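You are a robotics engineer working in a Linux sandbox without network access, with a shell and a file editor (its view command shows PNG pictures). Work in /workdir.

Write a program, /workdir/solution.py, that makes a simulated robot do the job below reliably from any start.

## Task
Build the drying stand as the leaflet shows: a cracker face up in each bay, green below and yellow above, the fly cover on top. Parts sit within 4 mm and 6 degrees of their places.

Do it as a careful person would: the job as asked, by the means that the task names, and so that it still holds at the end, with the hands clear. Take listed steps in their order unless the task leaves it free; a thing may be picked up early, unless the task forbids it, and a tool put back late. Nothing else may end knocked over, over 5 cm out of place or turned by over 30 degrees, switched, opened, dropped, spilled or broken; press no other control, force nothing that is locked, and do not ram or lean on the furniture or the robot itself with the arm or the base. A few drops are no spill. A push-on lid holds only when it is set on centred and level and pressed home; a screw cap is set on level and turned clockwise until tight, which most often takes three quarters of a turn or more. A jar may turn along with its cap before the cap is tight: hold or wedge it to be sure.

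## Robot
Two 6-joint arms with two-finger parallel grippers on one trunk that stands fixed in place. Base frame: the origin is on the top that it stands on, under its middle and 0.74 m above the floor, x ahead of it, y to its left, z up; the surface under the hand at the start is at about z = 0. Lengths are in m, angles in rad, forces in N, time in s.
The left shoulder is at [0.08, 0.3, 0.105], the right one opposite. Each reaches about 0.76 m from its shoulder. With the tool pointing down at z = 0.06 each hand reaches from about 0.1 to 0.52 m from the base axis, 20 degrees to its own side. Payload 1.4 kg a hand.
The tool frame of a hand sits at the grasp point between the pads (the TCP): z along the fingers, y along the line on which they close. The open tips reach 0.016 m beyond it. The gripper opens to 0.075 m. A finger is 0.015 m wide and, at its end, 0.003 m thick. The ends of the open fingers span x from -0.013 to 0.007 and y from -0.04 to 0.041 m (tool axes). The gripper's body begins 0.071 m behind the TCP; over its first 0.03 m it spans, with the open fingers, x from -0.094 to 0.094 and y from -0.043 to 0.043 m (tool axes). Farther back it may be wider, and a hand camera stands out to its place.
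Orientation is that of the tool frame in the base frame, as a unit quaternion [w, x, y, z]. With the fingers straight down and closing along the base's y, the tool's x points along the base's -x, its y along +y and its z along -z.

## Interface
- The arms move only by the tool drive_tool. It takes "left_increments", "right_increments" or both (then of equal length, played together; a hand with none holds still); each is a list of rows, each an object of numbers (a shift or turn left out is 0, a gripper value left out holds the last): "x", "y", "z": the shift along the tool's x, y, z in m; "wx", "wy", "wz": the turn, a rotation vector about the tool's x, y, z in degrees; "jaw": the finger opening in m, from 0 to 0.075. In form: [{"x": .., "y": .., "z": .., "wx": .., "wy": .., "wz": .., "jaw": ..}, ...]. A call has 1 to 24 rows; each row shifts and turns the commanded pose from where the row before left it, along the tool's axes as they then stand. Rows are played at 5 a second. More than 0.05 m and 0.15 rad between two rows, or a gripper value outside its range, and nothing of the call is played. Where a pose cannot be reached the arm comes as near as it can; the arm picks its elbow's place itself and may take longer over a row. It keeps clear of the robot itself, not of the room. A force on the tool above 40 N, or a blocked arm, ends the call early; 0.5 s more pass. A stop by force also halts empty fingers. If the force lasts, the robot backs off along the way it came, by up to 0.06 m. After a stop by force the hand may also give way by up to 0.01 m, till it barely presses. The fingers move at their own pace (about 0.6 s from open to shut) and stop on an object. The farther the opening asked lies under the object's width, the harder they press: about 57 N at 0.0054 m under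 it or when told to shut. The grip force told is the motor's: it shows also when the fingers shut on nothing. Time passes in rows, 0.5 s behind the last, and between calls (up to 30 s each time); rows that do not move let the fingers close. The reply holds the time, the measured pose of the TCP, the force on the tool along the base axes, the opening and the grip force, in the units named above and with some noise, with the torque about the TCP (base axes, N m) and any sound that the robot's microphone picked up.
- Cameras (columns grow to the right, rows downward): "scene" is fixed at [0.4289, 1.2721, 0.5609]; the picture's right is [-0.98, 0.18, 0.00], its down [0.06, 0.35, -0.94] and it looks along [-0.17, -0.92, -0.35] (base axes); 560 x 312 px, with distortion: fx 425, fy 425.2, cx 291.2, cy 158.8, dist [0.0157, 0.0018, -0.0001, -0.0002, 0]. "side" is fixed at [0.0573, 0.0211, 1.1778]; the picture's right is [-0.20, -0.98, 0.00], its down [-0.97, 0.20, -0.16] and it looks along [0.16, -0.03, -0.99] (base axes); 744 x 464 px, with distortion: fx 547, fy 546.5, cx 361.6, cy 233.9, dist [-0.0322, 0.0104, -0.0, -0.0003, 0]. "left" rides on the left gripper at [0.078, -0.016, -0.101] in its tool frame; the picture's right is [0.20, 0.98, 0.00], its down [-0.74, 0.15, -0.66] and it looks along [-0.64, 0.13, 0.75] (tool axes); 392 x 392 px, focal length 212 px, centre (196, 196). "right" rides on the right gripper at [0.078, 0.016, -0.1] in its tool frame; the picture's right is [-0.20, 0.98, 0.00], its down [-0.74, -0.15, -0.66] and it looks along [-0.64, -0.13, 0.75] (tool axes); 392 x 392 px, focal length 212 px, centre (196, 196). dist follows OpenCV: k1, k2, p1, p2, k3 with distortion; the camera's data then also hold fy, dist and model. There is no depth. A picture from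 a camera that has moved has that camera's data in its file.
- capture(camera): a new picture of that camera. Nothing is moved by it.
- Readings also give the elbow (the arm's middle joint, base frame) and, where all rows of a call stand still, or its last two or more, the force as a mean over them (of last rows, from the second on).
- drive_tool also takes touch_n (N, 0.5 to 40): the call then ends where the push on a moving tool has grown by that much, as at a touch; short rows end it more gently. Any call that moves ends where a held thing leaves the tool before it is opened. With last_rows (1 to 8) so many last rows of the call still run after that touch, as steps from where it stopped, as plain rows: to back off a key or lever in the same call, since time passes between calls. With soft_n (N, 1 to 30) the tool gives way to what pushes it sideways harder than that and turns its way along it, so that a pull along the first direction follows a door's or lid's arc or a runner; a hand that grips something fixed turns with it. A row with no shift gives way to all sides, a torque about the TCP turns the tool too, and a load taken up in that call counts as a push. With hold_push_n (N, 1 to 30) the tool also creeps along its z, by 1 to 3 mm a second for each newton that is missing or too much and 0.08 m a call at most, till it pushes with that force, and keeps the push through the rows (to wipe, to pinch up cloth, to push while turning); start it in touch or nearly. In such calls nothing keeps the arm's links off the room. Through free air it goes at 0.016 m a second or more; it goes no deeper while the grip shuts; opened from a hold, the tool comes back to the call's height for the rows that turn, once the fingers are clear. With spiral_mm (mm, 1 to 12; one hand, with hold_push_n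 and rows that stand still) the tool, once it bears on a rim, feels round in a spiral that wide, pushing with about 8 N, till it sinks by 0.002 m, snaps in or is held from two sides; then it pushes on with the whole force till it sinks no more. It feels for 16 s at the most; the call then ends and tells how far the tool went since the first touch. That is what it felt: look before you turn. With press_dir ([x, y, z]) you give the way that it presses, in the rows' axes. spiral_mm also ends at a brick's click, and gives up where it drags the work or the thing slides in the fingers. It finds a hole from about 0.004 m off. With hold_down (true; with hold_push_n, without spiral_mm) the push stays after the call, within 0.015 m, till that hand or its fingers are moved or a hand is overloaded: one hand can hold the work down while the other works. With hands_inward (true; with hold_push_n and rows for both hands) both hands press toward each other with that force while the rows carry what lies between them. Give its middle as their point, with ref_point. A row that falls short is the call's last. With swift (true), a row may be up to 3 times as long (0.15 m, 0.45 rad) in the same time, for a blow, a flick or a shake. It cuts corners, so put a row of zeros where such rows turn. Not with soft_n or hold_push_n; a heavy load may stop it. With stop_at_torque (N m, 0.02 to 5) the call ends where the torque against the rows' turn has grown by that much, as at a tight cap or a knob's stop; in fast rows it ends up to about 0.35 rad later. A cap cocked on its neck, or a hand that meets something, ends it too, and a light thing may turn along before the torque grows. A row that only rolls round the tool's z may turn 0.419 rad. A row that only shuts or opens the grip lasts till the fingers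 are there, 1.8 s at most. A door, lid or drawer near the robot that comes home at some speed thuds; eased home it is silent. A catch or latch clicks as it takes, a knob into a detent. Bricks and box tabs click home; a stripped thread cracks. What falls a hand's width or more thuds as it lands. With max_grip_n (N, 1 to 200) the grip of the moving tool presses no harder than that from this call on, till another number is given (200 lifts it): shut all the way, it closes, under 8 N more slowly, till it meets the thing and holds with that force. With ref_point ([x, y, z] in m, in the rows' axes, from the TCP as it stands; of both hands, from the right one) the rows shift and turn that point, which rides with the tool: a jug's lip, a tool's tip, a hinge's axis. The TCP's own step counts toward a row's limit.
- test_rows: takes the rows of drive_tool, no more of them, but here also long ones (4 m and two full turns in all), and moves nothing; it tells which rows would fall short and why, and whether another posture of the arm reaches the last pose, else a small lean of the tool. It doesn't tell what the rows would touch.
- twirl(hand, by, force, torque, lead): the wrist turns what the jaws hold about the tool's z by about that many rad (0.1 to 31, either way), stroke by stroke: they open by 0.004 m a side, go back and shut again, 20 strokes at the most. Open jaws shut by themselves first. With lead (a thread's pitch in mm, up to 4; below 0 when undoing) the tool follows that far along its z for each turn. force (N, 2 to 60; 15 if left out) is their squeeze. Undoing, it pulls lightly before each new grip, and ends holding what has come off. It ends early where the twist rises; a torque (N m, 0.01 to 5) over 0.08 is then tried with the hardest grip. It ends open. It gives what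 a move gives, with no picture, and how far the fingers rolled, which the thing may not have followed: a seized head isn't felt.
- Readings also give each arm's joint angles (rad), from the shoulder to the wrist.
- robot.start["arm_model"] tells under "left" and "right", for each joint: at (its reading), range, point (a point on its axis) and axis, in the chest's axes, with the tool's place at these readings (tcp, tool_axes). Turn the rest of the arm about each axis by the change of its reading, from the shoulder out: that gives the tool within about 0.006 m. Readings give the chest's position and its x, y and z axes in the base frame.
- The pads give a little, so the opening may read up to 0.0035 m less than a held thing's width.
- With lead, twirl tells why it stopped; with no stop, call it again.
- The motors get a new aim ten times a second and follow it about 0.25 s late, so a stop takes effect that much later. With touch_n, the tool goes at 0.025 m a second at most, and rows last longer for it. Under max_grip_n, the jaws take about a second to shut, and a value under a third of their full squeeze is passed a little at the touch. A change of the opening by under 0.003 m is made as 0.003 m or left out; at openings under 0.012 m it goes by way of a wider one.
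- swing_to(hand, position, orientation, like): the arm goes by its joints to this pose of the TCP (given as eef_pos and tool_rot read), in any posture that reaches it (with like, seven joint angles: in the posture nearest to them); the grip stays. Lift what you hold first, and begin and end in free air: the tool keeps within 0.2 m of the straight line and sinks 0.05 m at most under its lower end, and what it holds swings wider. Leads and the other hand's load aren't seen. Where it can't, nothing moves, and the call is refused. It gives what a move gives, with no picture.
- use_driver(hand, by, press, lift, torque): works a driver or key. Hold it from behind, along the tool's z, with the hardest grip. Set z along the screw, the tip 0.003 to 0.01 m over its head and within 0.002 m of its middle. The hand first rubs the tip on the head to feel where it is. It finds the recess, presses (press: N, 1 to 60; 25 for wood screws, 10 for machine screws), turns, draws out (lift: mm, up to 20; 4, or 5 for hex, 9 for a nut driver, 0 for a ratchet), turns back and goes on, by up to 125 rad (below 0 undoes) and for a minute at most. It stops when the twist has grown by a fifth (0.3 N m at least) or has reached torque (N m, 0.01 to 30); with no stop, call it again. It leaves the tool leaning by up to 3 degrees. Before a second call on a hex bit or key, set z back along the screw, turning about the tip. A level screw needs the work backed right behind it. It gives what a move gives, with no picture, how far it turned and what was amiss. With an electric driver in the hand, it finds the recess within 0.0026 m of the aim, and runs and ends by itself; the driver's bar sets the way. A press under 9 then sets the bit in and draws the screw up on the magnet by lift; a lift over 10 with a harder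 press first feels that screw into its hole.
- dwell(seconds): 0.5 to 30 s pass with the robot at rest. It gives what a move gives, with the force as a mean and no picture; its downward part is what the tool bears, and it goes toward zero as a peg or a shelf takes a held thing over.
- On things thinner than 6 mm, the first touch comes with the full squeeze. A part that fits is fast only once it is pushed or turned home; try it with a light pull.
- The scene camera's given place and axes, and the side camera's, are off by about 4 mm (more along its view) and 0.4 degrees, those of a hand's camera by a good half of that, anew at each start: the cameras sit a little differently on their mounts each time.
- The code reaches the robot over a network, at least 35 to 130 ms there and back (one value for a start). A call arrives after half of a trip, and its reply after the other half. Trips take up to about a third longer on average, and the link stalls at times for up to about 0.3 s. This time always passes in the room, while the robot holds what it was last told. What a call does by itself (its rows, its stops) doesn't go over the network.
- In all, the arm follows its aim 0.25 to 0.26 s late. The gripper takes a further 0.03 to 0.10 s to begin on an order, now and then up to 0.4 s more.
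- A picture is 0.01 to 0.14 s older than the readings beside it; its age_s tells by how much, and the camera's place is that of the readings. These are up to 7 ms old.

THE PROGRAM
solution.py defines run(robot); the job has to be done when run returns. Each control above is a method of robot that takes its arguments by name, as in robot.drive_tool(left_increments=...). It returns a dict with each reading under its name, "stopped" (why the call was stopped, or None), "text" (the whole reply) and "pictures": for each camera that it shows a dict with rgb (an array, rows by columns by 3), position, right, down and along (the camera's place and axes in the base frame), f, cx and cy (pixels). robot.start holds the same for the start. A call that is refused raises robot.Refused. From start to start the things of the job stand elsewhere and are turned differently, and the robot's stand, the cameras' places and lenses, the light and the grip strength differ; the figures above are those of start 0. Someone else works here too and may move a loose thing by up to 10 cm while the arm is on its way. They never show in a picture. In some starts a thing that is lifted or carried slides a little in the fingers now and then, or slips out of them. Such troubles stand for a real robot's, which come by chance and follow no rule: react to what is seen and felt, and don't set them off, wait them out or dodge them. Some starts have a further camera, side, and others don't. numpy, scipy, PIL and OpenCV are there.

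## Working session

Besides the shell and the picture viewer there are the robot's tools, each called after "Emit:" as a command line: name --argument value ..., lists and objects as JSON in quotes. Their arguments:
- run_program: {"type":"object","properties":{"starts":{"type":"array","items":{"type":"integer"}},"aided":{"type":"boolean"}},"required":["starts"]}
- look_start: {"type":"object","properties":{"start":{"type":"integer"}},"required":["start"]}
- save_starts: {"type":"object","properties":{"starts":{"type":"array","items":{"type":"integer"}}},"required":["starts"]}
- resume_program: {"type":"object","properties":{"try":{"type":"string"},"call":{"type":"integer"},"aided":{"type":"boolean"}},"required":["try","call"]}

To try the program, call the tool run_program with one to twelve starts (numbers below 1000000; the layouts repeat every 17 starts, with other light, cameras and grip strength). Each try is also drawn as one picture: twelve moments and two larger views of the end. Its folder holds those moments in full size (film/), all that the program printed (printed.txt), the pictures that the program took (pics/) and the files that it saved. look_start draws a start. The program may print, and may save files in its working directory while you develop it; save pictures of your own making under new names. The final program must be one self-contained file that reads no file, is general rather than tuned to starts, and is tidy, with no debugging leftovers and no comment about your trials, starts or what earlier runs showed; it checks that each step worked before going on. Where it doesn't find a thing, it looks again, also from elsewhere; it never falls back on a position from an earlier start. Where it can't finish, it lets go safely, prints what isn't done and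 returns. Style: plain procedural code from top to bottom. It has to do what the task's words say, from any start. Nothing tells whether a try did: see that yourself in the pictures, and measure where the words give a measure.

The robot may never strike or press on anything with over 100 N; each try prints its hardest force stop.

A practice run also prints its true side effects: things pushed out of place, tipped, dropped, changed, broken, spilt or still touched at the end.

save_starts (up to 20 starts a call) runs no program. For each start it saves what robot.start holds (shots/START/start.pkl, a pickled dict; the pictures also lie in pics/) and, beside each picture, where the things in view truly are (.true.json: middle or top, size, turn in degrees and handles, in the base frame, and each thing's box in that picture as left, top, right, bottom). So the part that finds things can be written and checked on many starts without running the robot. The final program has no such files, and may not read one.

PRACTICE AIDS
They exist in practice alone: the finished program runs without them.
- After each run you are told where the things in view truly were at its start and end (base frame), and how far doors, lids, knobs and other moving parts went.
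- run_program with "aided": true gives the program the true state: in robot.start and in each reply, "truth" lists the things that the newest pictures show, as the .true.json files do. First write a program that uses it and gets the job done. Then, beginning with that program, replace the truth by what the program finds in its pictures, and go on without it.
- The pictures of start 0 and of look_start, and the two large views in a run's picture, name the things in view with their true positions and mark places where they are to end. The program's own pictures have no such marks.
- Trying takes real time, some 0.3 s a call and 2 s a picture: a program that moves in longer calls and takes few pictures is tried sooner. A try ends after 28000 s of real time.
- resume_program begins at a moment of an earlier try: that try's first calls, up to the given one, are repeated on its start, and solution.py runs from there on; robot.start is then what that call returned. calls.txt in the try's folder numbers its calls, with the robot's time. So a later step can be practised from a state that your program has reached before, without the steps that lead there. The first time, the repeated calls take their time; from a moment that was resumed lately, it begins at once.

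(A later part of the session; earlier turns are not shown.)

```bash
cd /workdir && cat src/d_find.py
```

```text
# ---------------------------------------------------------------------------------- finding

# Postures from which the hand cameras overlook the top between them.
SURVEY = {
    "left": [(0.7, 0.2, 1.5, 1.4, 0.9, -1.5), (-0.3, 0.1, 1.8, 1.0, 1.0, -1.9), (-0.8, 0.3, 1.3, 0.8, 0.8, -1.9),
             (-1.4, -0.2, 1.7, 1.4, -0.5, 1.8), (-0.8, -0.5, 2.0, 1.4, -0.9, 1.8), (0.0, -0.3, 1.6, 1.4, -0.3, 1.4),
             (0.5, -0.8, 2.3, 1.4, -0.3, 1.9)],
    "right": [(0.2, 0.3, 1.6, 1.2, 1.2, -1.8), (0.3, -0.1, 1.9, 1.3, 1.2, -1.6), (1.2, -0.1, 1.7, 1.3, 0.7, -1.8),
              (0.2, 0.3, 1.3, 1.4, -0.8, 1.7), (-0.2, -0.3, 1.7, 1.4, -0.1, 1.6), (-0.3, -1.0, 2.2, 1.4, -0.8, 1.9)],
}
CRACKERS = ("green", "yellow")
POSTS = [f"post {i}" for i in range(4)]
LOOSE = ["holder", "purple", "red", "board", "cover"] + [f"{colour} {i}" for colour in CRACKERS for i in range(3)]


def trackable():
    return [name for name in in_sight() if kind_of(name) not in ("leaflet", "trunk")]


def look(hand):
    """Takes a picture and learns from it; its "present" lists the parts that were seen where they belong."""
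    view = capture(hand)
    view["present"] = absorb(view, trackable())
    return view


def matched(name, views):
    """How much of a part's outline the pictures showed, and what share of it was where the belief has it."""
    lengths, shares = np.reshape([view["verdict"][name] for view in views if name in view["verdict"]], (-1, 2)).T
    return lengths.sum(), lengths @ shares / max(lengths.sum(), 1e-6)


def examine(name, cameras, allowances, axes=np.eye(4)):
    """Measures a part anew, allowing for the least unseen motion that explains the pictures; False if it is gone."""
    views, before, trials = [capture(hand) for hand in cameras], snapshot(), []
    for sigma in allowances:
        restore(before)
        loosen(name, sigma, axes)
        for view in views:
            absorb(view, trackable())
        trials.append((*matched(name, views), snapshot()))
        if trials[-1][1] > 0.9:
            break
    best = max(share for _, share, _ in trials)
    length, share, state = next(trial for trial in trials if trial[1] > best - 0.07)
    restore(state)
    parts[name]["missed"] = int(length > 10 and share < LOST_SHARE + 0.05)
    return not parts[name]["missed"]


def survey(scatter):
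    """Takes pictures all over the top, from postures scattered by so many radians."""
    views = []
    for hand in HANDS:
        for q in SURVEY[hand]:
            q = np.clip(q + scatter * session["random"].normal(size=6), LOWEST + 0.08, HIGHEST - 0.08)
            if gaps(hand, q, arms[hand]["jaw"], surroundings(hand)).min() > CLEAR and travel(hand, q):
                views.append(look(hand))
        park(hand)
    return views


def resting_pose(pose):
    """How a cracker lies at this spot: on the top, on the board, or propped on the board's edge."""
    spot = shift(*pose[:2, 3])
    if "board" not in parts:
        return spot
    board = where("board")
    local = moved(inverse(board), spot[:3, 3])[:2]
    outward = board[:2, :2] @ (local - np.clip(local, *np.outer((-1, 1), SHAPES["board"][0]["half"][:2])))
    if norm(outward) < 0.5 * MM:
        return spot @ shift(z=BOARD_TOP)
    if norm(outward) > CRACKER_RADIUS + MM:
        return spot
    slope = np.arctan2(BOARD_TOP, CRACKER_RADIUS + norm(outward) - MM)
    return (spot @ shift(z=CRACKER_RADIUS * np.sin(slope)) @ turn(Z, np.arctan2(outward[Y], outward[X]))
            @ turn(Y, slope))


def try_pose(name, pose, sigma, views):
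    """Supposes a part to be near this pose, and keeps it there if the pictures bear that out."""
    before = snapshot()
    note_part(name, None, pose, sigma)
    if name == "holder" and POSTS[0] not in parts:
        for post, x in zip(POSTS, HOLDER_HOLES):
            note_part(post, name, pose @ shift(x, 0, HOLDER_FLOOR), spread(0.3, 0, 0.5, 0))
    for view in views:
        absorb(view, family(name))
    lengths, shares = np.reshape([view["verdict"][name] for view in views if name in view["verdict"]], (-1, 2)).T
    least = LEAST_SHARE.get(kind_of(name), 0.7) + 0.08
    if (lengths[shares > least] > 10).sum() >= 2 and lengths @ shares > least * lengths.sum():
        return True
    restore(before)
    return False


def look_for(name, views):
    """Finds a loose part in the pictures."""
    kind = kind_of(name)
    twins = [where(other)[:2, 3] for other in parts if kind_of(other) == kind and other != name]
    for score, pose in candidates(PLANS[kind], views, count=8 if kind in CRACKERS else 3):
        if score < 0.3 or any(norm(pose[:2, 3] - twin) < 0.04 for twin in twins):
            continue
        if kind in CRACKERS:
            if try_pose(name, resting_pose(pose), spread(6, 1, 1, 0), views):
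                note_part(name, None, resting_pose(where(name)), spread(2, 0.5, 0.5, 0))
                return True
        elif try_pose(name, pose, spread(6, 0, 0, 3), views):
            return True
    return False


def find_base(views):
    """Finds the base in single pictures; seen from many postures, it also tells the errors of both arms."""
    found = [(*candidates(PLANS["base"], [view], count=1)[0], view) for view in views]
    found.sort(key=lambda entry: -entry[0])
    return any(try_pose("base", pose, spread(30, 0, 0, 8), [view for _, _, view in found[i:] + found[:i]])
               for i, (_, pose, _) in enumerate(found[:3]))


def map_room(views):
    """Replaces the cautious first bounds by what the pictures show around the work."""
    session["clutter"] = cKDTree(find_clutter(views))
    score, leaflet = candidates(PLANS["leaflet"], views, count=1)[0]
    if score > 0.6:
        note_part("leaflet 0", None, leaflet @ turn(Y, -LEAFLET_SLOPE))
        note_part("leaflet 1", None, leaflet @ shift(-0.02, 0.72) @ turn(Y, -LEAFLET_SLOPE))
        note_part("wall 0", None, leaflet @ shift(0.165))
        note_part("unexplored", None, leaflet @ shift(-0.6, 1.72))
    else:
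        del parts["unexplored"]


def widen_room():
    """The wall on the right is no nearer than any frame reaches."""
    reach = min(moved(where(name), part_balls(name)[:, :3])[:, Y].min() for name in ("purple", "red"))
    note_part("wall 1", None, shift(y=min(where("wall 1")[Y, 3], reach - 0.025)) @ turn(Z, -np.pi / 2))


def find_everything():
    """Looks over the top until all parts are found; gives those that are not."""
    views, missing = [], ["base"]
    for scatter in (0, 0.15, 0.25):
        views += survey(scatter)
        if "base" in parts or find_base(views):
            missing = [name for name in LOOSE if name not in parts and not look_for(name, views) and name != "board"]
        if not missing:
            map_room(views)
            widen_room()
            break
    return missing


def search(name):
    """Looks for a part that is not where it was thought to be: first near there, then all over the top."""
    last, views = where(name)[:3, 3] * [1, 1, 0], []
    for hand in HANDS:
        park(hand)
    note_part("haze", None, shift(*last))
    note_part(name, None, shift(z=-1.0))
    for attempt in range(5):
        if attempt < 3:
            for hand in HANDS:
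                target = last + session["random"].normal(size=3) * [0.03, 0.03, 0] * attempt
                if go_to_view(hand, target, 0.3, 70, session["random"].uniform(-180, 180), list(parts)):
                    views.append(look(hand))
                park(hand)
        else:
            views += survey(0.15 * (attempt - 3))
        if look_for(name, views):
            del parts["haze"]
            widen_room()
            return True
    return False
```

```bash
cd /workdir && cat src/e_handle.py src/f_job.py
```

```text
# ---------------------------------------------------------------------------------- choosing a grasp

FRAME_GRIP = dict(points=[(0, 42.25, 6, 0), (0, -42.25, 6, 0)], width=7.5, openings=(26,), force=40, spins=2, symmetry=2)
CRACKER_GRIP = dict(points=[(0, 0, 2.5, 2)], width=55, openings=(62, 68, 75), force=5, spins=24, symmetry=24)

# How each kind of part is held: where the fingertips' lowest corner goes, its width there and the openings to
# come and go with (all mm), the squeeze (N), from how many sides it can be taken, and in how many turns it fits.
GRIPS = {"purple": FRAME_GRIP, "red": FRAME_GRIP, "green": CRACKER_GRIP, "yellow": CRACKER_GRIP,
         "post": dict(points=[(0, 0, 62, 8)], width=14.2, openings=(30, 40), force=30, spins=24, symmetry=24),
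         "cover": dict(points=[(0, 0, 33, 9)], width=24, openings=(48,), force=25, spins=24, symmetry=2)}
LEANS = np.arange(-60, 46, 7.5) * DEG

# How far above its seat a part first comes near what takes it (m).
ENTRY = {"post": 0.02, "purple": 0.079, "red": 0.024, "green": 0.012, "yellow": 0.012, "cover": 0.004}


def grasp_pose(kind, point, lean, spin):
    """The tool's pose in the frame of the part."""
    sine = np.sin(lean)
    return (turn(Z, 2 * np.pi * spin / GRIPS[kind]["spins"]) @ shift(*np.array(point[:3]) * MM)
            @ shift(-point[3] * sine * MM, 0, (6.5 - 5 * abs(sine)) * abs(sine) * MM) @ DOWN @ turn(Y, lean)
            @ shift((5 * sine - 0.5) * MM, 0, -16 * MM))


def stances(hand, name, pose):
    """The ways in which a hand could have its fingers round a part at this pose, each with a cost."""
    kind, found = kind_of(name), []
    grip, around = GRIPS[kind], surroundings(hand, [RESTING], **{name: pose})
    for point, lean, spin in product(grip["points"], LEANS, range(grip["spins"])):
        grasp = grasp_pose(kind, point, lean, spin)
        q = motor_angles(hand, pose @ grasp, 0.08)
        if q is None or motor_angles(hand, shift(z=0.03) @ pose @ grasp, 0.05) is None:
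            continue
        strain = np.exp(-np.minimum(q - LOWEST, HIGHEST - q) / 0.12).sum() + 0.6 * lean ** 2
        options = [(np.exp(-gap / (5 * MM)).sum(), jaw * MM) for jaw in grip["openings"]
                   for gap in [gaps(hand, q, jaw * MM, around)] if gap.min() > 0.8 * MM]
        if options:
            crowding, jaw = min(options)
            found.append(dict(hand=hand, name=name, pose=pose, grasp=grasp, q=q, jaw=jaw, spin=spin, around=around,
                              hold=(hand, point, lean, spin % (grip["spins"] // grip["symmetry"])),
                              cost=crowding + strain))
    return found


def airiness(stance):
    """The gap that the hand gains by rising straight up, with the part and without. Notes that "headroom"."""
    if "headroom" not in stance:
        hand, name, jaw = stance["hand"], stance["name"], stance["jaw"]
        loaded = dict(surroundings(hand, [RESTING], **{name: None}), load=load_balls(name, inverse(stance["grasp"])))
        stance.update(headroom=0, airiness=0)
        for height in np.arange(0.015, 0.15, 0.01):
            q = motor_angles(hand, shift(z=height) @ stance["pose"] @ stance["grasp"], 0.04)
            gap = -1 if q is None else gaps(hand, q, jaw, stance["around"]).min()
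            if gap < 0.8 * MM or stance["airiness"] > CLEAR:
                break
            gap = min(gap, gaps(hand, q, jaw, loaded).min())
            if height > 0.03 and gap > stance["airiness"] - 0.5 * MM:
                stance.update(headroom=height, airiness=min(gap, 0.4 * height))
    return stance["airiness"]


def both_hands(name, pose):
    return [stance for hand in HANDS for stance in stances(hand, name, pose)]


def best_pair(takes, leaves):
    """The best stances to take a part and to leave it with one and the same hold; None if there are none."""
    pairs = [(take["cost"] + leave["cost"] + 0.3 * sweep(take["q"], leave["q"]), take, leave)
             for take in takes for leave in leaves if take["hold"] == leave["hold"]]
    for need, (_, take, leave) in product((CLEAR, 9 * MM, 5 * MM), sorted(pairs, key=lambda pair: pair[0])):
        if airiness(take) > need and airiness(leave) > need:
            return take, leave
    return None


def free_spots(name, near):
    """Poses on the bare top at which the part would lie well clear of all else, the nearest first."""
    random, spots = session["random"], []
    around = surroundings("left", **{name: None, "table": None})
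    for x, y, angle in random.uniform((0.1, -0.6, 0), (0.5, 0.45, np.pi), (1500, 3)):
        pose = shift(x, y) @ turn(Z, angle)
        balls = load_balls(name, pose)[::3]
        room = min(distances(balls, around).min(), session["clutter"].query(balls[:, :3])[0].min() - 0.02)
        if room > 0.018:
            spots.append((norm(pose[:3, 3] - near) - 3 * min(room, 0.04), pose))
    taken = []
    for _, pose in sorted(spots, key=lambda spot: spot[0]):
        if all(norm(untwist(inverse(pose) @ other) * [1, 1, 1, 0, 0, 0.05]) > 0.06 for other in taken):
            taken.append(pose)
    return taken[:15]


def plan_move(names, goal):
    """Stances to take one of the parts and leave it at the goal, or else at a spot from which that can be done."""
    takes = [stance for name in names for stance in both_hands(name, where(name))]
    leaves = both_hands(names[0], goal)
    pair = best_pair(takes, leaves)
    if pair:
        return *pair, True
    for name in names:
        own = [take for take in takes if take["name"] == name]
        for spot in free_spots(name, (where(name)[:3, 3] + goal[:3, 3]) / 2 * [0.8, 1, 0]) if own and leaves else []:
            halfway = both_hands(name, spot)
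            pair = best_pair(own, halfway)
            if pair and best_pair(halfway, leaves):
                return *pair, False
    return None


# ---------------------------------------------------------------------------------- handling

def set_jaw(hand, opening, force=200):
    rows = [{"jaw": float(opening)}, {}]
    take_readings(session["robot"].drive_tool(**{hand + "_increments": rows}, max_grip_n=force))


def glide(hand, tool, stride=0.015):
    """Moves the tool along a straight line to this true pose."""
    start = where(hand)
    step = untwist(inverse(start) @ tool)
    count = int(norm(step[:3]) / 0.012) + 1
    stations = [motor_angles(hand, start @ twist(step * (i + 1) / count), -0.03) for i in range(count)]
    return all(q is not None for q in stations) and drive(hand, stations, stride)


def offsets(points, pose, target):
    """How far the farthest of these points is beside its target, and how far the lowest is above it."""
    error = moved(pose, points) - moved(target, points)
    return norm(error[:, :2]).max(), error[:, Z].min()


def steer(hand, tool, points, tolerance, tries=5):
    """Glides to a pose, and corrects what friction leaves until the points (tool frame) are near enough."""
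    for _ in range(tries):
        if not glide(hand, tool):
            return False
        beside, above = offsets(points, where(hand), tool)
        if beside < tolerance and abs(above) < tolerance + 0.7 * MM:
            break
    return True


def holding(hand, name):
    return abs(arms[hand]["jaw"] - (GRIPS[kind_of(name)]["width"] - 1) * MM) < 3.5 * MM


def check_hold(hand, name, cameras, slip):
    """Measures how the part sits in the hand, where it may have slid by some mm or more; False if it is gone."""
    turning = 0.25 * DEG if kind_of(name) in CRACKERS else DEG
    sliding = np.array([MM, 0.3 * MM, MM, 0.3 * turning, turning, 0.3 * turning])
    seen = examine(name, cameras, [size * sliding for size in (slip, 3, 9)], between(name, hand))
    return holding(hand, name) and (seen or len(cameras) == 1)


def nudges(name, *sizes):
    """How a part may have been pushed along what it stands on, by about so many mm."""
    return [spread(size, 0, 0, 0.35 * size * (GRIPS[kind_of(name)]["symmetry"] == 2)) for size in sizes]


def take(stance):
    """Picks the part up and lifts it into free air; False if that did not work out."""
    hand, name, grasp, jaw, room = (stance[key] for key in ("hand", "name", "grasp", "jaw", "headroom"))
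    grip, tips = GRIPS[kind_of(name)], np.array([[0, -jaw / 2, 0.016], [0, jaw / 2, 0.016]])
    if arms[hand]["jaw"] > jaw + 3 * MM:
        set_jaw(hand, jaw)
    if not (park(OTHER[hand]) and travel(hand, motor_angles(hand, shift(z=room) @ stance["pose"] @ grasp, -1))):
        return False
    set_jaw(hand, jaw)
    loosen(name, *nudges(name, 1.5))
    for height, tolerance in ((max(room - 0.025, 0.024), 3 * MM), (0.014, 1.5 * MM), (0, 1 * MM), (None, None)):
        if not examine(name, [hand], nudges(name, 0, 8)):
            break
        if offsets(tips, where(name) @ grasp, stance["pose"] @ grasp)[0] > 0.01:
            break
        if height is None:
            set_jaw(hand, 0, grip["force"])
            if holding(hand, name):
                centring = shift(y=-(inverse(where(hand)) @ where(name) @ grasp)[Y, 3])
                note_part(name, hand, where(hand) @ centring @ between(hand, name))
                lifted = glide(hand, shift(z=0.012) @ where(hand), 0.006)
                lifted = lifted and glide(hand, shift(z=room - 0.009) @ where(hand))
                return lifted and check_hold(hand, name, [hand], 1.2)
            set_jaw(hand, jaw)
            parts[name]["missed"] += 1
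        elif not steer(hand, shift(z=height) @ where(name) @ grasp, tips, tolerance):
            break
    glide(hand, shift(z=room) @ stance["pose"] @ grasp)
    return False


def leave(stance, name, seat, on):
    """Carries the held part to its seat (a pose on the part `on`), lowers it there and lets go."""
    hand, room, kind = stance["hand"], stance["headroom"], kind_of(name)
    other, points = OTHER[hand], KEY_POINTS[kind]

    def tool_at(height):
        return shift(z=height) @ where(on) @ seat @ between(name, hand)

    postures = [motor_angles(hand, tool_at(height), -1) for height in (room, 0)]
    if any(q is None for q in postures) or not travel(hand, postures[0], 0.025) or not holding(hand, name):
        return False
    target = moved(where(on) @ seat, np.array([0, 0, ENTRY[kind] + 0.012]))
    watched = go_to_view(other, target, 0.24, 40, None, family("base") + [name], postures)
    cameras = [other, hand] if watched else [hand]
    entry = ENTRY[kind] if on else 0.004
    for attempt in range(3):
        if not check_hold(hand, name, cameras, 1.5):
            return False
        blocked = False
        for height in [entry + 0.012, entry + 0.004] + list(np.linspace(entry, 0.5 * MM, int(entry / 0.008) + 2)[1:]):
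            in_tool = moved(between(hand, name), points)
            if not steer(hand, tool_at(height), in_tool, 0.8 * MM, 6 if height > entry else 2):
                blocked = True
                break
            if on:
                loosen("base", spread(0.2, 0, 0, 0.05))
            if not check_hold(hand, name, cameras, 0.2):
                return False
            if offsets(points, where(name), shift(z=height) @ where(on) @ seat)[1] > 4 * MM:
                blocked = True
                break
        if not blocked:
            break
        glide(hand, tool_at(entry + 0.015))
    else:
        return False
    let_go(hand, name, stance["jaw"], on, where(on) @ seat)
    glide(hand, shift(z=0.02) @ where(hand), 0.008)
    glide(hand, shift(z=room - 0.017) @ where(hand))
    examine(name, cameras, nudges(name, 0, 6))
    return True


def let_go(hand, name, opening, on, seat):
    pose = where(name)
    set_jaw(hand, opening)
    flat = shift(*pose[:2, 3], seat[Z, 3]) @ turn(Z, np.arctan2(pose[Y, X], pose[X, X]))
    sigma = spread(2, 0.3, 0.3, 0) if kind_of(name) in CRACKERS else spread(1.5, 2, 1, GRIPS[kind_of(name)]["symmetry"] == 2)
    note_part(name, on, flat, sigma)


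# ---------------------------------------------------------------------------------- the job

def misplacement(name, seat):
    """How far a part is from its seat, in mm and in degrees."""
    error = inverse(seat) @ where(name)
    angle = np.arccos(min(error[Z, Z], 1))
    if GRIPS[kind_of(name)]["symmetry"] == 2:
        angle = np.hypot(angle, np.arcsin(error[Y, X]))
    middle = KEY_POINTS[kind_of(name)].mean(0)
    return norm(moved(error, middle) - middle) / MM, angle / DEG


def install(names, on, seat):
    """Brings one of the parts to the seat on the part `on` and checks it there; gives its name, or None."""
    for _ in range(8):
        for name in names:
            if parts[name]["missed"] and not search(parts[name]["on"] if parts[name]["on"] == "holder" else name):
                return None
        plan = plan_move(names, where(on) @ seat)
        if plan is None:
            return None
        first, second, direct = plan
        name, hand = first["name"], first["hand"]
        turned = second["pose"] @ turn(Z, 2 * np.pi * (second["spin"] - first["spin"]) / GRIPS[kind_of(name)]["spins"])
        parent = on if direct else None
        if not (take(first) and leave(second, name, inverse(where(parent)) @ turned, parent)):
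            if parts[name]["on"] == hand:
                if holding(hand, name):
                    return None
                note_part(name, None, where(name))
                parts[name]["missed"] = 1
            continue
        names = [name]
        distance, angle = misplacement(name, where(on) @ seat)
        if direct and not parts[name]["missed"] and distance < 3 and angle < 4:
            return name
    return None


def steps():
    """The leaflet's steps in their order: the kind of part, what it goes on, and where."""
    holes = sorted((shift(x * MM, y * MM, POST_FOOT) for x, y in HOLES), key=lambda T: -(where("base") @ T)[X, 3])
    for hole in holes:
        yield "post", "base", hole
    for frame, colour in (("purple", "green"), ("red", "yellow")):
        yield frame, "base", shift(z=LEDGE[frame])
        for bay in sorted((shift(x * MM, 0, NET) for x in BAYS), key=lambda T: (where(frame) @ T)[Y, 3]):
            yield colour, frame, shift(*between(frame, "base")[:2, 3] / 2) @ bay
    yield "cover", "red", shift(*between("red", "base")[:2, 3] / 2, FRAME_TOP)


def build():
    """Does the job; gives what is left undone, or None."""
    missing = find_everything()
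    if missing:
        return "nothing is built, since these were not found: " + ", ".join(missing)
    done = []
    for kind, on, seat in steps():
        name = install([name for name in parts if kind_of(name) == kind and name not in done], on, seat)
        if name is None:
            return f"a {kind} part is not in its place, nor are those that follow it"
        done.append(name)
    return None


def run(robot):
    begin(robot)
    for hand in HANDS:
        tool = where(hand)
        for share in (0.5, 1):
            glide(hand, shift(z=share * (0.19 - tool[Z, 3])) @ tool @ turn(Y, -25 * DEG * share), 0.03)
        set_jaw(hand, 4 * MM)
        park(hand)
    undone = build()
    for hand in HANDS:
        park(hand)
    print(f"Not done: {undone}." if undone else "The drying stand is built.")
```

```bash
cd /workdir && cat dbg.py mk.py st.py t10.py tr.py ed.py; python3 tr.py; ls runs | tail -30
```

```text
import time as _time, pickle as _pickle, traceback as _tb, os as _os
_KIND={'drying stand base':'base','bamboo post':'post','purple net frame':'purple','red net frame':'red','small green cracker':'green','small yellow cracker':'yellow','white fly cover':'cover','post holder':'holder','cracker board':'board'}
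_MID={'base':14,'post':63.5,'purple':8,'red':8,'green':6,'yellow':6,'cover':26,'holder':10,'board':4}
_D=dict(n=0,calls=0,truth=[],t=0,focus=None,base=None,log=None,views=[],seen={})
def _log(*a):
    _D['log'].write('%d t%.0f '%(_D['calls'],_D['t'])+' '.join(str(x) for x in a)+'\n'); _D['log'].flush()
def _v(x,k=1000,f='%.1f'): return '('+','.join(f%(a*k) for a in x)+')'
class _R:
    def __init__(s,r): s.r=r; s.start=r.start
    def drive_tool(s,**k):
        r=s.r.drive_tool(**k); _D['calls']+=1; _D['t']=r['t']; _D['last']=r
        if r['stopped']: _log('STOPPED',r['stopped'])
        for line in r['text'].split('\n'):
            if 'sound' in line.lower() or 'heard' in line.lower(): _log('SOUND',line)
        return r
    def capture(s,camera):
        r=s.r.capture(camera=camera); _D['calls']+=1; _D['truth']=r.get('truth',[]); _D['pic']=r['pictures'][camera]
        for t in _D['truth']:
            if t['name']=='drying stand base': _D['base']=t
        return r
def _truth(n):
    k=kind_of(n); opts=[t for t in _D['truth'] if _KIND.get(t['name'])==k]
    if not opts or not _D['base'] or 'base' not in parts: return ''
    B=where('base'); yaw=np.arctan2(B[1,0],B[0,0]); d=(_D['base']['yaw']*DEG-yaw+np.pi/2)%np.pi-np.pi/2
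    M=shift(*_D['base']['centre'][:2])@turn(Z,d)@shift(*-B[:2,3])
    T=M@where(n); c=moved(T,np.array([0,0,_MID[k]*MM])); t=min(opts,key=lambda t:norm(c-t['centre']))
    return 'truth%s err%s tilt %.1f/%d'%(t['centre'],_v(c-t['centre']),np.arccos(min(1,T[2,2]))/DEG,t['tilt'])+(' yaw%.1f'%((np.arctan2(T[1,0],T[0,0])/DEG-t['yaw']+90)%180-90) if k in('purple','red','cover') else '')
_capture=capture
def capture(hand):
    state=_pickle.dumps((belief,slots,parts,arms,{k:v for k,v in session.items() if k!='robot'}))
    view=_capture(hand); _D['n']+=1; view['n']=_D['n']; view['rgb']=_D['pic']['rgb']; _D['views'].append(view)
    _pickle.dump((state,_D['pic'],hand,_D['focus'],_D['truth']),open('s%03d.pkl'%_D['n'],'wb'))
    for t in _D['truth']:
        if t['name'] in _KIND and _KIND[t['name']] not in('post','green','yellow'):
            old=_D['seen'].get(t['name']); k=_KIND[t['name']]
            if old is not None and k in parts and parts[k]['on'] not in HANDS and norm(np.array(old['centre'])-t['centre'])>0.004 and _D['focus']!=k: _log('TRUTH MOVED',k,old['centre'],old['yaw'],t['centre'],t['yaw'])
            _D['seen'][t['name']]=t
    return view
def _report(tag,n,before,views):
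    msg='%s %s'%(tag,' '.join('%d%s'%(v['n'],v['camera'][7]) for v in views))
    if before is not None:
        d=untwist(inverse(before)@where(n))
        msg+=' %s %s d%s r%s %s%s'%(n,' '.join('%d/%.2f'%v['verdict'][n] if n in v['verdict'] else '-' for v in views),_v(before[:3,:3]@d[:3]),_v(before[:3,:3]@d[3:],1/DEG),_truth(n),' JUMP' if norm(d[:3])>0.003 or norm(d[3:])>3*DEG else '')
    low=['%s %d/%.2f'%(m,*v['verdict'][m]) for v in views for m in v['verdict'] if v['verdict'][m][0]>10 and v['verdict'][m][1]<0.4]
    _log(msg+(' low '+','.join(low) if low else ''))
    for view in views:
      if trackable():
        now=dict(arms); arms.update(view['arms']); e=outlines(view,trackable()); arms.update(now)
        im=cv2.resize(np.ascontiguousarray(view['rgb'][...,::-1]),None,fx=2,fy=2,interpolation=cv2.INTER_CUBIC)
        for p in e['px']:
            x,y=(p*2+0.5).round().astype(int); im[y:y+2,x:x+2]=(255,255,0)
        cv2.putText(im,str(view['n']),(5,30),0,1,(0,0,255),2); cv2.imwrite('o%03d.jpg'%view['n'],im,[1,80])
_look=look
def look(hand):
    n=_D['focus']; before=where(n) if n in parts else None; _D['views']=[]
    view=_look(hand); _report('look',n,before,[view]); return view
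_examine=examine
def examine(name,*a,**k):
    before=where(name); _D['views']=[]
    r=_examine(name,*a,**k); _report('exam' if r else 'exam GONE',name,before,_D['views']); return r
_glide=glide
def glide(hand,tool,*a,**k):
    b=where(hand); ok=_glide(hand,tool,*a,**k); T=where(hand); r=untwist(inverse(tool)@T)
    _log('  glide',hand[0],'by',_v(tool[:3,3]-b[:3,3]),'err',_v(T[:3,3]-tool[:3,3]),_v(tool[:3,:3]@r[3:],1/DEG,'%.2f'),'F',_v(arms[hand]['force'],1,'%.0f'),'jaw %.1f'%(arms[hand]['jaw']*1e3),'' if ok else 'FAILED')
    return ok
def _wrap(name,show=lambda *a,**k:'',res=lambda r:r):
    f=globals()[name]
    def g(*a,**k):
        s=show(*a,**k); t=_time.process_time()
        if name in('take','leave','search','install'): _log('>>',name,s)
        r=f(*a,**k); _log('<<',name,s,'->',res(r),'cpu%.1f'%(_time.process_time()-t)); return r
    globals()[name]=g
def _st(s,*a):
    _D['focus']=a[0] if a else s['name']
    return '%s %s lean%.0f spin%d jaw%.0f room%.0f q%s'%(s['name'],s['hand'],s['hold'][2]/DEG,s['spin'],s['jaw']*1e3,s['headroom']*1e3,_v(s['q'],1))
_wrap('take',_st); _wrap('leave',_st); _wrap('search',lambda n,*a:n); _wrap('install',lambda n,*a:n)
_wrap('travel',lambda h,q,*a:h[0]+_v(q,1)); _wrap('plan_move',res=lambda r:r and r[-1]); _wrap('misplacement',lambda n,*a:n,lambda r:_v(r,1))
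_wrap('set_jaw',lambda h,o,*a:'%s %.0f'%(h[0],o*1e3),lambda r:' '.join('%.1f/%.0fN'%(arms[h]['jaw']*1e3,_D['last'][h+'_finger_force']) for h in HANDS))
_wrap('find_everything'); _wrap('look_for',lambda n,*a:n)
_run=run
def run(robot):
    _D['log']=open('log.txt','w'); t=_time.time()
    try: _run(_R(robot))
    except Exception: _log(_tb.format_exc()); print(_tb.format_exc()[-900:])
    print('real %.0f s, cpu %.0f s, %d looks'%(_time.time()-t,_time.process_time(),_D['n']))
import sys,glob
src=''.join(open(f).read() for f in sorted(glob.glob('src/*.py')))
for extra in sys.argv[1:]:
    src+='\n\n'+open(extra).read()
open('solution.py','w').write(src)
exec(open('/workdir/off.py').read())
def state(run,n):
    st,pic,hand,focus,truth=pickle.load(open(f'/workdir/runs/{run}/s{n:03d}.pkl','rb'))
    for a,b in zip((belief,slots,parts,arms,session),pickle.loads(st)): a.clear(); a.update(b)
    class R:
        def capture(s,camera): return dict(pictures={camera:pic})
    session['robot']=R()
    return pic,hand,focus,truth
def truth_frame(truth,base_t):
    B=where('base'); yaw=np.arctan2(B[1,0],B[0,0]); d=(base_t['yaw']*DEG-yaw+np.pi/2)%np.pi-np.pi/2
    return shift(*base_t['centre'][:2])@turn(Z,d)@shift(*-B[:2,3])
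exec(open('off.py').read()); exec(open('fake.py').read())
def restore_state(n):
    st=pickle.load(open(f'v/state{n}.pkl','rb'))
    for a,b in zip((belief,slots,parts,arms,session),st): a.clear(); a.update(b)
def desc(s): return 'j%.0f h%.0f c%.1f'%(s['jaw']*1e3,s['headroom']*1e3,s['cost'])
if __name__=='__main__':
  for n in map(int,sys.argv[1:]):
    restore_state(n); done=[]; print('==',n)
    for kind,on,seat in steps():
        names=[m for m in parts if kind_of(m)==kind and m not in done]
        while True:
            t=time.time(); plan=plan_move(names,where(on)@seat)
            if plan is None:
                print('  NO PLAN',kind,[len(both_hands(m,where(m))) for m in names],len(both_hands(names[0],where(on)@seat))); name=names[0]; note_part(name,on,where(on)@seat); break
            a,b,direct=plan; name=a['name']; names=[name]
            turned=b['pose']@turn(Z,2*np.pi*(b['spin']-a['spin'])/GRIPS[kind]['spins'])
            print('  %s %s l%.0f %s > %s %s %.0fs'%(name,a['hand'][0],a['hold'][2]/DEG,desc(a),desc(b),'' if direct else 'RELAY %s'%turned[:2,3],time.time()-t),end=';')
            note_part(name,on if direct else None,turned)
            if direct: break
        done.append(name)
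    print()
import json,glob,pickle,numpy as np
def truth(s):
    T=[]
    for f in glob.glob(f'shots/{s}/pics/*.true.json'):
        for t in json.load(open(f))['things']:
            if not any(t['name']==u['name'] and t['centre']==u['centre'] for u in T): T.append(t)
    return sorted(T,key=lambda t:t['name'])
if __name__=='__main__':
  for s in range(17):
    st=pickle.load(open(f'shots/{s}/start.pkl','rb'))
    print('==',s,'scene',st['pictures']['scene']['position'],st['pictures']['scene']['f'],st['pictures']['scene']['rgb'].shape,'side',st['pictures']['side']['position'] if 'side' in st['pictures'] else None, st['left_eef_pos'],st['right_eef_pos'], st['arm_model']['left']['point'][1])
    d={}
    for t in truth(s):
        d.setdefault(t['name'],[]).append(f"({t['centre'][0]:.3f},{t['centre'][1]:.3f},{t['centre'][2]:.3f} y{t['yaw']:.0f}"+(f" t{t['tilt']}" if t['tilt'] else '')+')')
    print('; '.join(k.replace('small ','').replace(' cracker','').replace('drying stand ','').replace(' net frame','').replace('bamboo ','').replace('white fly ','')+' '+''.join(v) for k,v in d.items()))
def sub(f,a,b):
    f='/workdir/src/'+[x for x in __import__('os').listdir('/workdir/src') if x.startswith(f)][0]
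    s=open(f).read(); assert s.count(a)==1,(f,s.count(a),a); open(f,'w').write(s.replace(a,b))
== 0 scene [0.4289 1.2721 0.5609] 425.0 (312, 560, 3) side [0.0573 0.0211 1.1778] [0.3936, 0.2963, 0.1114] [0.3967, -0.297, 0.1187] [0.08, 0.2998, 0.0]
post (0.229,0.156,0.069 y-91)(0.228,0.101,0.069 y-91)(0.227,0.046,0.069 y-91)(0.226,-0.009,0.069 y-91); cracker board (0.370,0.343,0.004 y-96); base (0.327,0.075,0.014 y-88); pink sleeve (0.411,0.493,0.063 y-90); purple (0.363,-0.169,0.008 y-3); red (0.383,-0.375,0.008 y146); green (0.242,0.401,0.012 y-59 t13)(0.148,0.231,0.006 y118)(0.502,0.386,0.013 y159 t15); yellow (0.270,0.320,0.014 y174)(0.108,0.080,0.006 y12)(0.483,0.237,0.012 y117 t12); cover (0.465,0.049,0.026 y90)
== 1 scene [-0.5215  0.923   0.4675] 425.0 (312, 560, 3) side [-0.5566  0.8194  1.405 ] [0.3965, 0.2967, 0.1102] [0.3974, -0.297, 0.1187] [0.08, 0.2998, 0.0]
post (0.193,0.031,0.069 y-85)(0.198,-0.024,0.069 y-85)(0.203,-0.078,0.069 y-85)(0.209,-0.133,0.069 y-85); cracker board (0.362,0.227,0.004 y-86); base (0.331,-0.044,0.014 y-91); pink sleeve (0.411,0.393,0.063 y-90); purple (0.375,-0.266,0.008 y1); red (0.428,-0.480,0.008 y-136); green (0.239,0.282,0.014 y105)(0.119,0.108,0.006 y103)(0.577,0.282,0.006 y35); yellow (0.348,0.276,0.014 y-36)(0.365,0.184,0.014 y14)(0.457,0.130,0.011 y-158 t10); cover (0.478,-0.040,0.026 y-90)
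== 2 scene [-0.7121  0.7166  0.6837] 425.0 (312, 560, 3) side [-0.0231  0.4236  0.9868] [0.3985, 0.2968, 0.1481] [0.397, -0.2973, 0.1181] [0.08, 0.2998, 0.0]
post (0.142,-0.094,0.069 y-92)(0.140,-0.149,0.069 y-92)(0.138,-0.204,0.069 y-92)(0.137,-0.259,0.069 y-92); base (0.286,-0.190,0.014 y-90); green sleeve (0.361,0.325,0.063 y-90)(0.443,0.325,0.063 y-90); purple (0.139,-0.462,0.008 y16); red (0.340,-0.644,0.008 y2); green (0.241,0.165,0.012 y4 t14)(0.219,0.049,0.014 y-4)(0.502,0.084,0.006 y91); yellow (0.114,0.010,0.006 y-155)(0.077,0.126,0.006 y-178)(0.402,-0.023,0.013 y114 t14); cover (0.431,-0.195,0.026 y-90)
== 3 scene [-0.4938  0.5922  0.4531] 425.0 (312, 560, 3) side [0.0218 0.517  0.9734] [0.3976, 0.2969, 0.1096] [0.3981, -0.2963, 0.1178] [0.08, 0.2998, 0.0]
post (0.192,-0.081,0.069 y-82)(0.200,-0.135,0.069 y-82)(0.208,-0.190,0.069 y-82)(0.215,-0.244,0.069 y-82); base (0.333,-0.149,0.014 y-94); green sleeve (0.411,0.375,0.063 y-90); pink sleeve (0.411,0.293,0.063 y-90); purple (0.346,-0.369,0.008 y1); red (0.396,-0.541,0.008 y165); green (0.082,0.158,0.006 y-120)(0.364,0.200,0.014 y163)(0.518,0.207,0.012 y-73 t13); yellow (0.277,0.057,0.014 y-104)(0.110,-0.014,0.006 y-84)(0.487,0.053,0.014 y-107); cover (0.478,-0.140,0.026 y-90)
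== 4 scene [-0.2497  0.6963  0.5599] 425.0 (312, 560, 3) side [-0.2039  0.6047  1.2744] [0.3978, 0.297, 0.1099] [0.3978, -0.2969, 0.1179] [0.08, 0.2999, 0.0]
post (0.234,0.018,0.069 y-105)(0.220,-0.035,0.069 y-105)(0.206,-0.088,0.069 y-105)(0.191,-0.142,0.069 y-105); cracker board (0.359,0.215,0.004 y-84); base (0.345,-0.049,0.014 y-89); pink sleeve (0.411,0.393,0.063 y-90); purple (0.289,-0.282,0.008 y-9); red (0.478,-0.479,0.008 y29); green (0.247,0.290,0.013 y-82 t15)(0.355,0.258,0.014 y-14)(0.445,0.309,0.014 y-130 t17); yellow (0.107,0.104,0.006 y-173)(0.363,0.172,0.014 y16)(0.461,0.154,0.014 y-102); cover (0.478,-0.040,0.026 y-90)
== 5 scene [-0.4437  0.5896  0.493 ] 425.0 (312, 560, 3) side [-0.361   1.0257  1.3982] [0.3968, 0.2969, 0.1072] [0.3976, -0.2967, 0.1184] [0.08, 0.2998, 0.0]
post (0.243,-0.061,0.069 y-92)(0.242,-0.116,0.069 y-92)(0.240,-0.171,0.069 y-92)(0.238,-0.226,0.069 y-92); base (0.340,-0.156,0.014 y-91); green sleeve (0.411,0.375,0.063 y-90); pink sleeve (0.411,0.293,0.063 y-90); purple (0.308,-0.399,0.008 y11); red (0.395,-0.553,0.008 y2); green (0.118,-0.093,0.006 y43)(0.371,0.181,0.014 y-23)(0.480,0.217,0.014 y115 t17); yellow (0.121,0.064,0.006 y68)(0.332,0.091,0.014 y-129)(0.466,0.035,0.011 y-150 t11); cover (0.482,-0.161,0.026 y-88)
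== 6 scene [-0.3984  1.0035  0.5475] 425.0 (312, 560, 3) side [-0.1531 -0.1824  1.531 ] [0.3963, 0.2966, 0.1102] [0.3967, -0.2963, 0.1189] [0.08, 0.2998, 0.0]
post (0.221,-0.113,0.069 y-110)(0.202,-0.165,0.069 y-110)(0.184,-0.217,0.069 y-110)(0.165,-0.269,0.069 y-110); base (0.334,-0.139,0.014 y-90); green sleeve (0.411,0.375,0.063 y-90); pink sleeve (0.411,0.293,0.063 y-90); purple (0.360,-0.395,0.008 y0); red (0.476,-0.572,0.008 y-162); green (0.299,0.197,0.013 y-21 t16)(0.054,0.119,0.006 y-19)(0.453,0.205,0.013 y-137 t16); yellow (0.165,0.002,0.006 y23)(0.362,0.071,0.014 y13)(0.447,0.076,0.014 y83); cover (0.469,-0.172,0.026 y85)
== 7 scene [0.526  1.16   0.6751] 425.0 (312, 560, 3) side [-0.0914  0.4395  0.948 ] [0.3977, 0.2963, 0.1086] [0.3982, -0.2967, 0.1168] [0.08, 0.2998, 0.0]
post (0.228,0.143,0.069 y-90)(0.228,0.088,0.069 y-90)(0.228,0.033,0.069 y-90)(0.228,-0.022,0.069 y-90); cracker board (0.368,0.328,0.004 y-86); base (0.325,0.048,0.014 y-92); pink sleeve (0.411,0.493,0.063 y-90); purple (0.338,-0.176,0.008 y-5); red (0.342,-0.378,0.008 y-32); green (0.548,0.359,0.006 y-169)(0.149,0.208,0.006 y-151)(0.453,0.339,0.014 y33); yellow (0.144,0.084,0.006 y-35)(0.371,0.325,0.014 y-7)(0.490,0.239,0.011 y87 t11); cover (0.481,0.038,0.026 y-92)
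== 8 scene [-0.3618  0.6855  0.4554] 425.0 (312, 560, 3) side [-0.1705  0.7545  1.1833] [0.398, 0.2963, 0.1072] [0.3972, -0.2969, 0.1182] [0.08, 0.2998, 0.0]
post (0.184,0.094,0.069 y-80)(0.193,0.040,0.069 y-80)(0.203,-0.014,0.069 y-80)(0.212,-0.068,0.069 y-80); cracker board (0.371,0.343,0.004 y-85); base (0.337,0.052,0.014 y-87); pink sleeve (0.411,0.493,0.063 y-90); purple (0.376,-0.168,0.008 y0); red (0.313,-0.314,0.008 y9); green (0.234,0.352,0.011 y159 t12)(0.341,0.393,0.014 y30)(0.612,0.399,0.006 y102); yellow (0.365,0.286,0.014 y-160)(0.078,0.156,0.006 y155)(0.480,0.258,0.012 y171 t12); cover (0.476,0.042,0.026 y-88)
== 9 scene [-0.5195  0.8819  0.4225] 425.0 (312, 560, 3) side [-0.6537  0.9983  1.069 ] [0.3973, 0.2969, 0.1098] [0.3981, -0.2965, 0.1178] [0.08, 0.2998, 0.0]
post (0.175,0.098,0.069 y-79)(0.185,0.044,0.069 y-79)(0.196,-0.010,0.069 y-79)(0.206,-0.064,0.069 y-79); cracker board (0.375,0.212,0.004 y-94); base (0.338,-0.055,0.014 y-95); pink sleeve (0.411,0.393,0.063 y-90); purple (0.351,-0.304,0.008 y5); red (0.253,-0.482,0.008 y-22); green (0.294,0.262,0.014 y-94)(0.404,0.236,0.014 y168)(0.512,0.240,0.012 y-35 t12); yellow (0.155,0.191,0.006 y-124)(0.346,0.152,0.014 y-140)(0.487,0.134,0.014 y93); cover (0.478,-0.040,0.026 y-90)
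== 10 scene [0.521  0.9358 0.5662] 341.5 (312, 560, 3) side [-0.0616  0.8229  0.7377] [0.3989, 0.2967, 0.1105] [0.3979, -0.2969, 0.1174] [0.08, 0.2998, 0.0]
post (0.233,0.223,0.069 y-90)(0.233,0.168,0.069 y-90)(0.233,0.113,0.069 y-90)(0.233,0.058,0.069 y-90); cracker board (0.356,0.422,0.004 y-90); base (0.347,0.169,0.014 y-92); post holder (0.233,0.141,0.010 y-90); purple (0.354,-0.083,0.008 y2); red (0.342,-0.270,0.008 y-29); green (0.142,0.411,0.006 y-17)(0.289,0.485,0.014 y-76)(0.573,0.419,0.006 y-55); yellow (0.157,0.260,0.006 y-11)(0.148,0.093,0.006 y-126)(0.483,0.353,0.013 y-154 t15); cover (0.473,0.156,0.026 y-89)
== 11 scene [-0.3467  0.7745  0.5159] 425.0 (312, 560, 3) side [-0.0517 -0.3037  1.137 ] [0.3981, 0.2972, 0.1121] [0.3947, -0.2971, 0.121] [0.08, 0.2999, 0.0]
post (0.184,0.122,0.069 y-88)(0.186,0.067,0.069 y-88)(0.188,0.013,0.069 y-88)(0.190,-0.042,0.069 y-88); cracker board (0.322,0.339,0.004 y-79); base (0.350,0.040,0.014 y-90); pink sleeve (0.411,0.493,0.063 y-90); purple (0.362,-0.193,0.008 y11); red (0.403,-0.382,0.008 y158); green (0.170,0.365,0.010 y167 t9)(0.277,0.414,0.014 y-95)(0.521,0.326,0.006 y107); yellow (0.188,0.276,0.011 y44 t10)(0.404,0.421,0.014 y95)(0.425,0.277,0.014 y-155); cover (0.480,0.053,0.026 y-92)
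== 12 scene [0.2964 0.7957 0.4368] 425.0 (312, 560, 3) side [-0.638   0.7519  1.3472] [0.3968, 0.2967, 0.1103] [0.3963, -0.2966, 0.1193] [0.08, 0.2998, 0.0]
post (0.224,0.072,0.069 y-87)(0.227,0.017,0.069 y-87)(0.229,-0.038,0.069 y-87)(0.232,-0.093,0.069 y-87); cracker board (0.362,0.227,0.004 y-90); base (0.343,-0.047,0.014 y-86); pink sleeve (0.411,0.393,0.063 y-90); purple (0.370,-0.269,0.008 y-3); red (0.347,-0.489,0.008 y-58); green (0.305,0.286,0.014 y-170)(0.548,0.261,0.006 y-91)(0.405,0.277,0.014 y114); yellow (0.125,-0.142,0.006 y19)(0.288,0.184,0.014 y-4)(0.160,0.238,0.006 y-120); cover (0.478,-0.040,0.026 y-90)
== 13 scene [-0.6905  0.9244  0.5932] 425.0 (312, 560, 3) side [-0.4393  1.2965  1.1667] [0.3976, 0.2971, 0.1102] [0.3966, -0.2969, 0.1184] [0.08, 0.2998, 0.0]
post (0.164,0.160,0.069 y-86)(0.169,0.105,0.069 y-86)(0.173,0.050,0.069 y-86)(0.177,-0.004,0.069 y-86); cracker board (0.319,0.389,0.004 y-92); base (0.276,0.126,0.014 y-89); pink sleeve (0.361,0.543,0.063 y-90); purple (0.296,-0.102,0.008 y-3); red (0.277,-0.298,0.008 y-162); green (0.139,0.415,0.006 y-31)(0.320,0.432,0.014 y-22)(0.227,0.433,0.014 y-14); yellow (0.447,0.406,0.013 y5 t15)(0.031,0.142,0.006 y-17)(0.410,0.292,0.012 y-108 t12); cover (0.416,0.092,0.026 y-92)
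== 14 scene [-0.8352  1.1306  0.6303] 425.0 (312, 560, 3) side [-0.099   0.7851  1.0923] [0.3964, 0.2969, 0.1112] [0.3967, -0.297, 0.1196] [0.08, 0.2999, 0.0]
post (0.245,0.031,0.069 y-96)(0.239,-0.023,0.069 y-96)(0.233,-0.078,0.069 y-96)(0.227,-0.133,0.069 y-96); cracker board (0.356,0.222,0.004 y-90); base (0.356,-0.024,0.014 y-90); pink sleeve (0.411,0.393,0.063 y-90); purple (0.320,-0.299,0.008 y6); red (0.362,-0.493,0.008 y163); green (0.227,0.280,0.013 y-134 t14)(0.163,0.122,0.006 y-25)(0.558,0.296,0.006 y-35); yellow (0.152,-0.047,0.006 y125)(0.356,0.179,0.014 y10)(0.403,0.266,0.014 y48); cover (0.478,-0.040,0.026 y-90)
== 15 scene [-0.4101  0.6051  0.3759] 425.0 (312, 560, 3) side [-0.9264  1.3818  1.3896] [0.3964, 0.2965, 0.1093] [0.3976, -0.2968, 0.117] [0.08, 0.2998, 0.0]
post (0.229,-0.111,0.069 y-113)(0.208,-0.161,0.069 y-113)(0.187,-0.212,0.069 y-113)(0.165,-0.263,0.069 y-112); base (0.332,-0.152,0.014 y-90); green sleeve (0.411,0.375,0.063 y-90); pink sleeve (0.411,0.293,0.063 y-90); purple (0.322,-0.368,0.008 y-179); red (0.439,-0.588,0.008 y45); green (0.351,0.159,0.014 y-96)(0.064,0.127,0.006 y-118)(0.451,0.216,0.012 y-93 t12); yellow (0.271,0.079,0.014 y-60)(0.538,0.125,0.006 y62)(0.082,-0.096,0.006 y104); cover (0.465,-0.134,0.026 y-94)
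== 16 scene [0.0062 0.9122 0.3991] 425.0 (312, 560, 3) side [-0.1951  0.4989  0.878 ] [0.397, 0.2963, 0.1097] [0.3973, -0.2965, 0.1179] [0.08, 0.2998, 0.0]
post (0.250,0.171,0.069 y-92)(0.248,0.116,0.069 y-92)(0.247,0.061,0.069 y-92)(0.245,0.006,0.069 y-92); cracker board (0.314,0.346,0.004 y-95); base (0.352,0.054,0.014 y-92); pink sleeve (0.411,0.493,0.063 y-90); purple (0.372,-0.169,0.008 y-4); red (0.290,-0.328,0.008 y-15); green (0.199,0.376,0.014 y143)(0.317,0.389,0.014 y-25)(0.537,0.393,0.006 y-8); yellow (0.116,0.064,0.006 y-98)(0.280,0.305,0.014 y-13)(0.394,0.296,0.014 y75); cover (0.479,0.029,0.026 y-89)
004_start12
004_start4
004_start7
005_start3
006_start0
006_start10
006_start11
006_start13
006_start15
006_start2
006_start3
006_start6
006_start8
007_start0
008_start18
008_start19
008_start21
008_start27
009_start22
009_start23
009_start24
009_start25
009_start26
009_start28
009_start29
009_start30
009_start31
009_start32
009_start33
009_start37
```

View /workdir/start0/pics/000_side.png

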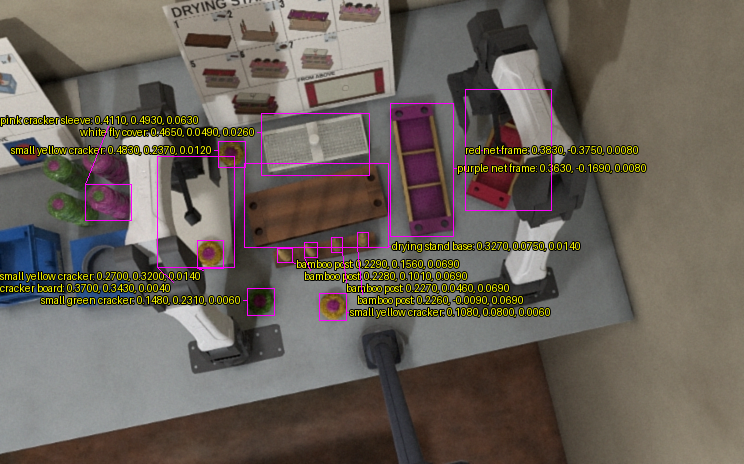

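```bash
cd /workdir && ls runs/009_start32 | grep -v '^[os][0-9]' ; grep -n "take green" runs/009_start32/log.txt | head -30; cat runs/009_start32/printed.txt | tail -5
```

```text
calls.txt
film
film.png
log.txt
pics
printed.txt
solution.py
303:304 t404 >> take green 0 right lean-7 spin1 jaw75 room45 q(1.5,0.6,1.3,1.1,0.1,1.3)
329:331 t441 << take green 0 right lean-7 spin1 jaw75 room45 q(1.5,0.6,1.3,1.1,0.1,1.3) -> False cpu0.8
341:338 t464 >> take green 0 right lean-7 spin1 jaw75 room45 q(1.5,0.7,1.3,1.1,0.1,1.3)
366:362 t494 << take green 0 right lean-7 spin1 jaw75 room45 q(1.5,0.7,1.3,1.1,0.1,1.3) -> False cpu0.7
378:369 t517 >> take green 0 right lean0 spin0 jaw75 room45 q(1.5,0.7,1.3,1.1,-0.0,1.5)
403:393 t547 << take green 0 right lean0 spin0 jaw75 room45 q(1.5,0.7,1.3,1.1,-0.0,1.5) -> False cpu0.9
415:402 t577 >> take green 0 right lean0 spin0 jaw75 room45 q(1.5,0.7,1.3,1.1,-0.0,1.5)
440:426 t608 << take green 0 right lean0 spin0 jaw75 room45 q(1.5,0.7,1.3,1.1,-0.0,1.5) -> False cpu0.8
452:433 t631 >> take green 0 right lean0 spin0 jaw75 room45 q(1.5,0.7,1.3,1.1,-0.0,1.5)
477:457 t662 << take green 0 right lean0 spin0 jaw75 room45 q(1.5,0.7,1.3,1.1,-0.0,1.5) -> False cpu1.0
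489:464 t689 >> take green 0 right lean-7 spin1 jaw75 room45 q(1.5,0.7,1.3,1.1,0.1,1.3)
514:488 t720 << take green 0 right lean-7 spin1 jaw75 room45 q(1.5,0.7,1.3,1.1,0.1,1.3) -> False cpu0.8
526:497 t749 >> take green 0 right lean-7 spin1 jaw75 room45 q(1.5,0.7,1.3,1.1,0.1,1.3)
551:521 t780 << take green 0 right lean-7 spin1 jaw75 room45 q(1.5,0.7,1.3,1.1,0.1,1.3) -> False cpu1.2
563:528 t804 >> take green 0 right lean-7 spin1 jaw75 room45 q(1.5,0.7,1.3,1.1,0.1,1.3)
588:552 t834 << take green 0 right lean-7 spin1 jaw75 room45 q(1.5,0.7,1.3,1.1,0.1,1.3) -> False cpu0.8
Not done: a green part is not in its place, nor are those that follow it.
real 941 s, cpu 82 s, 168 looks
```

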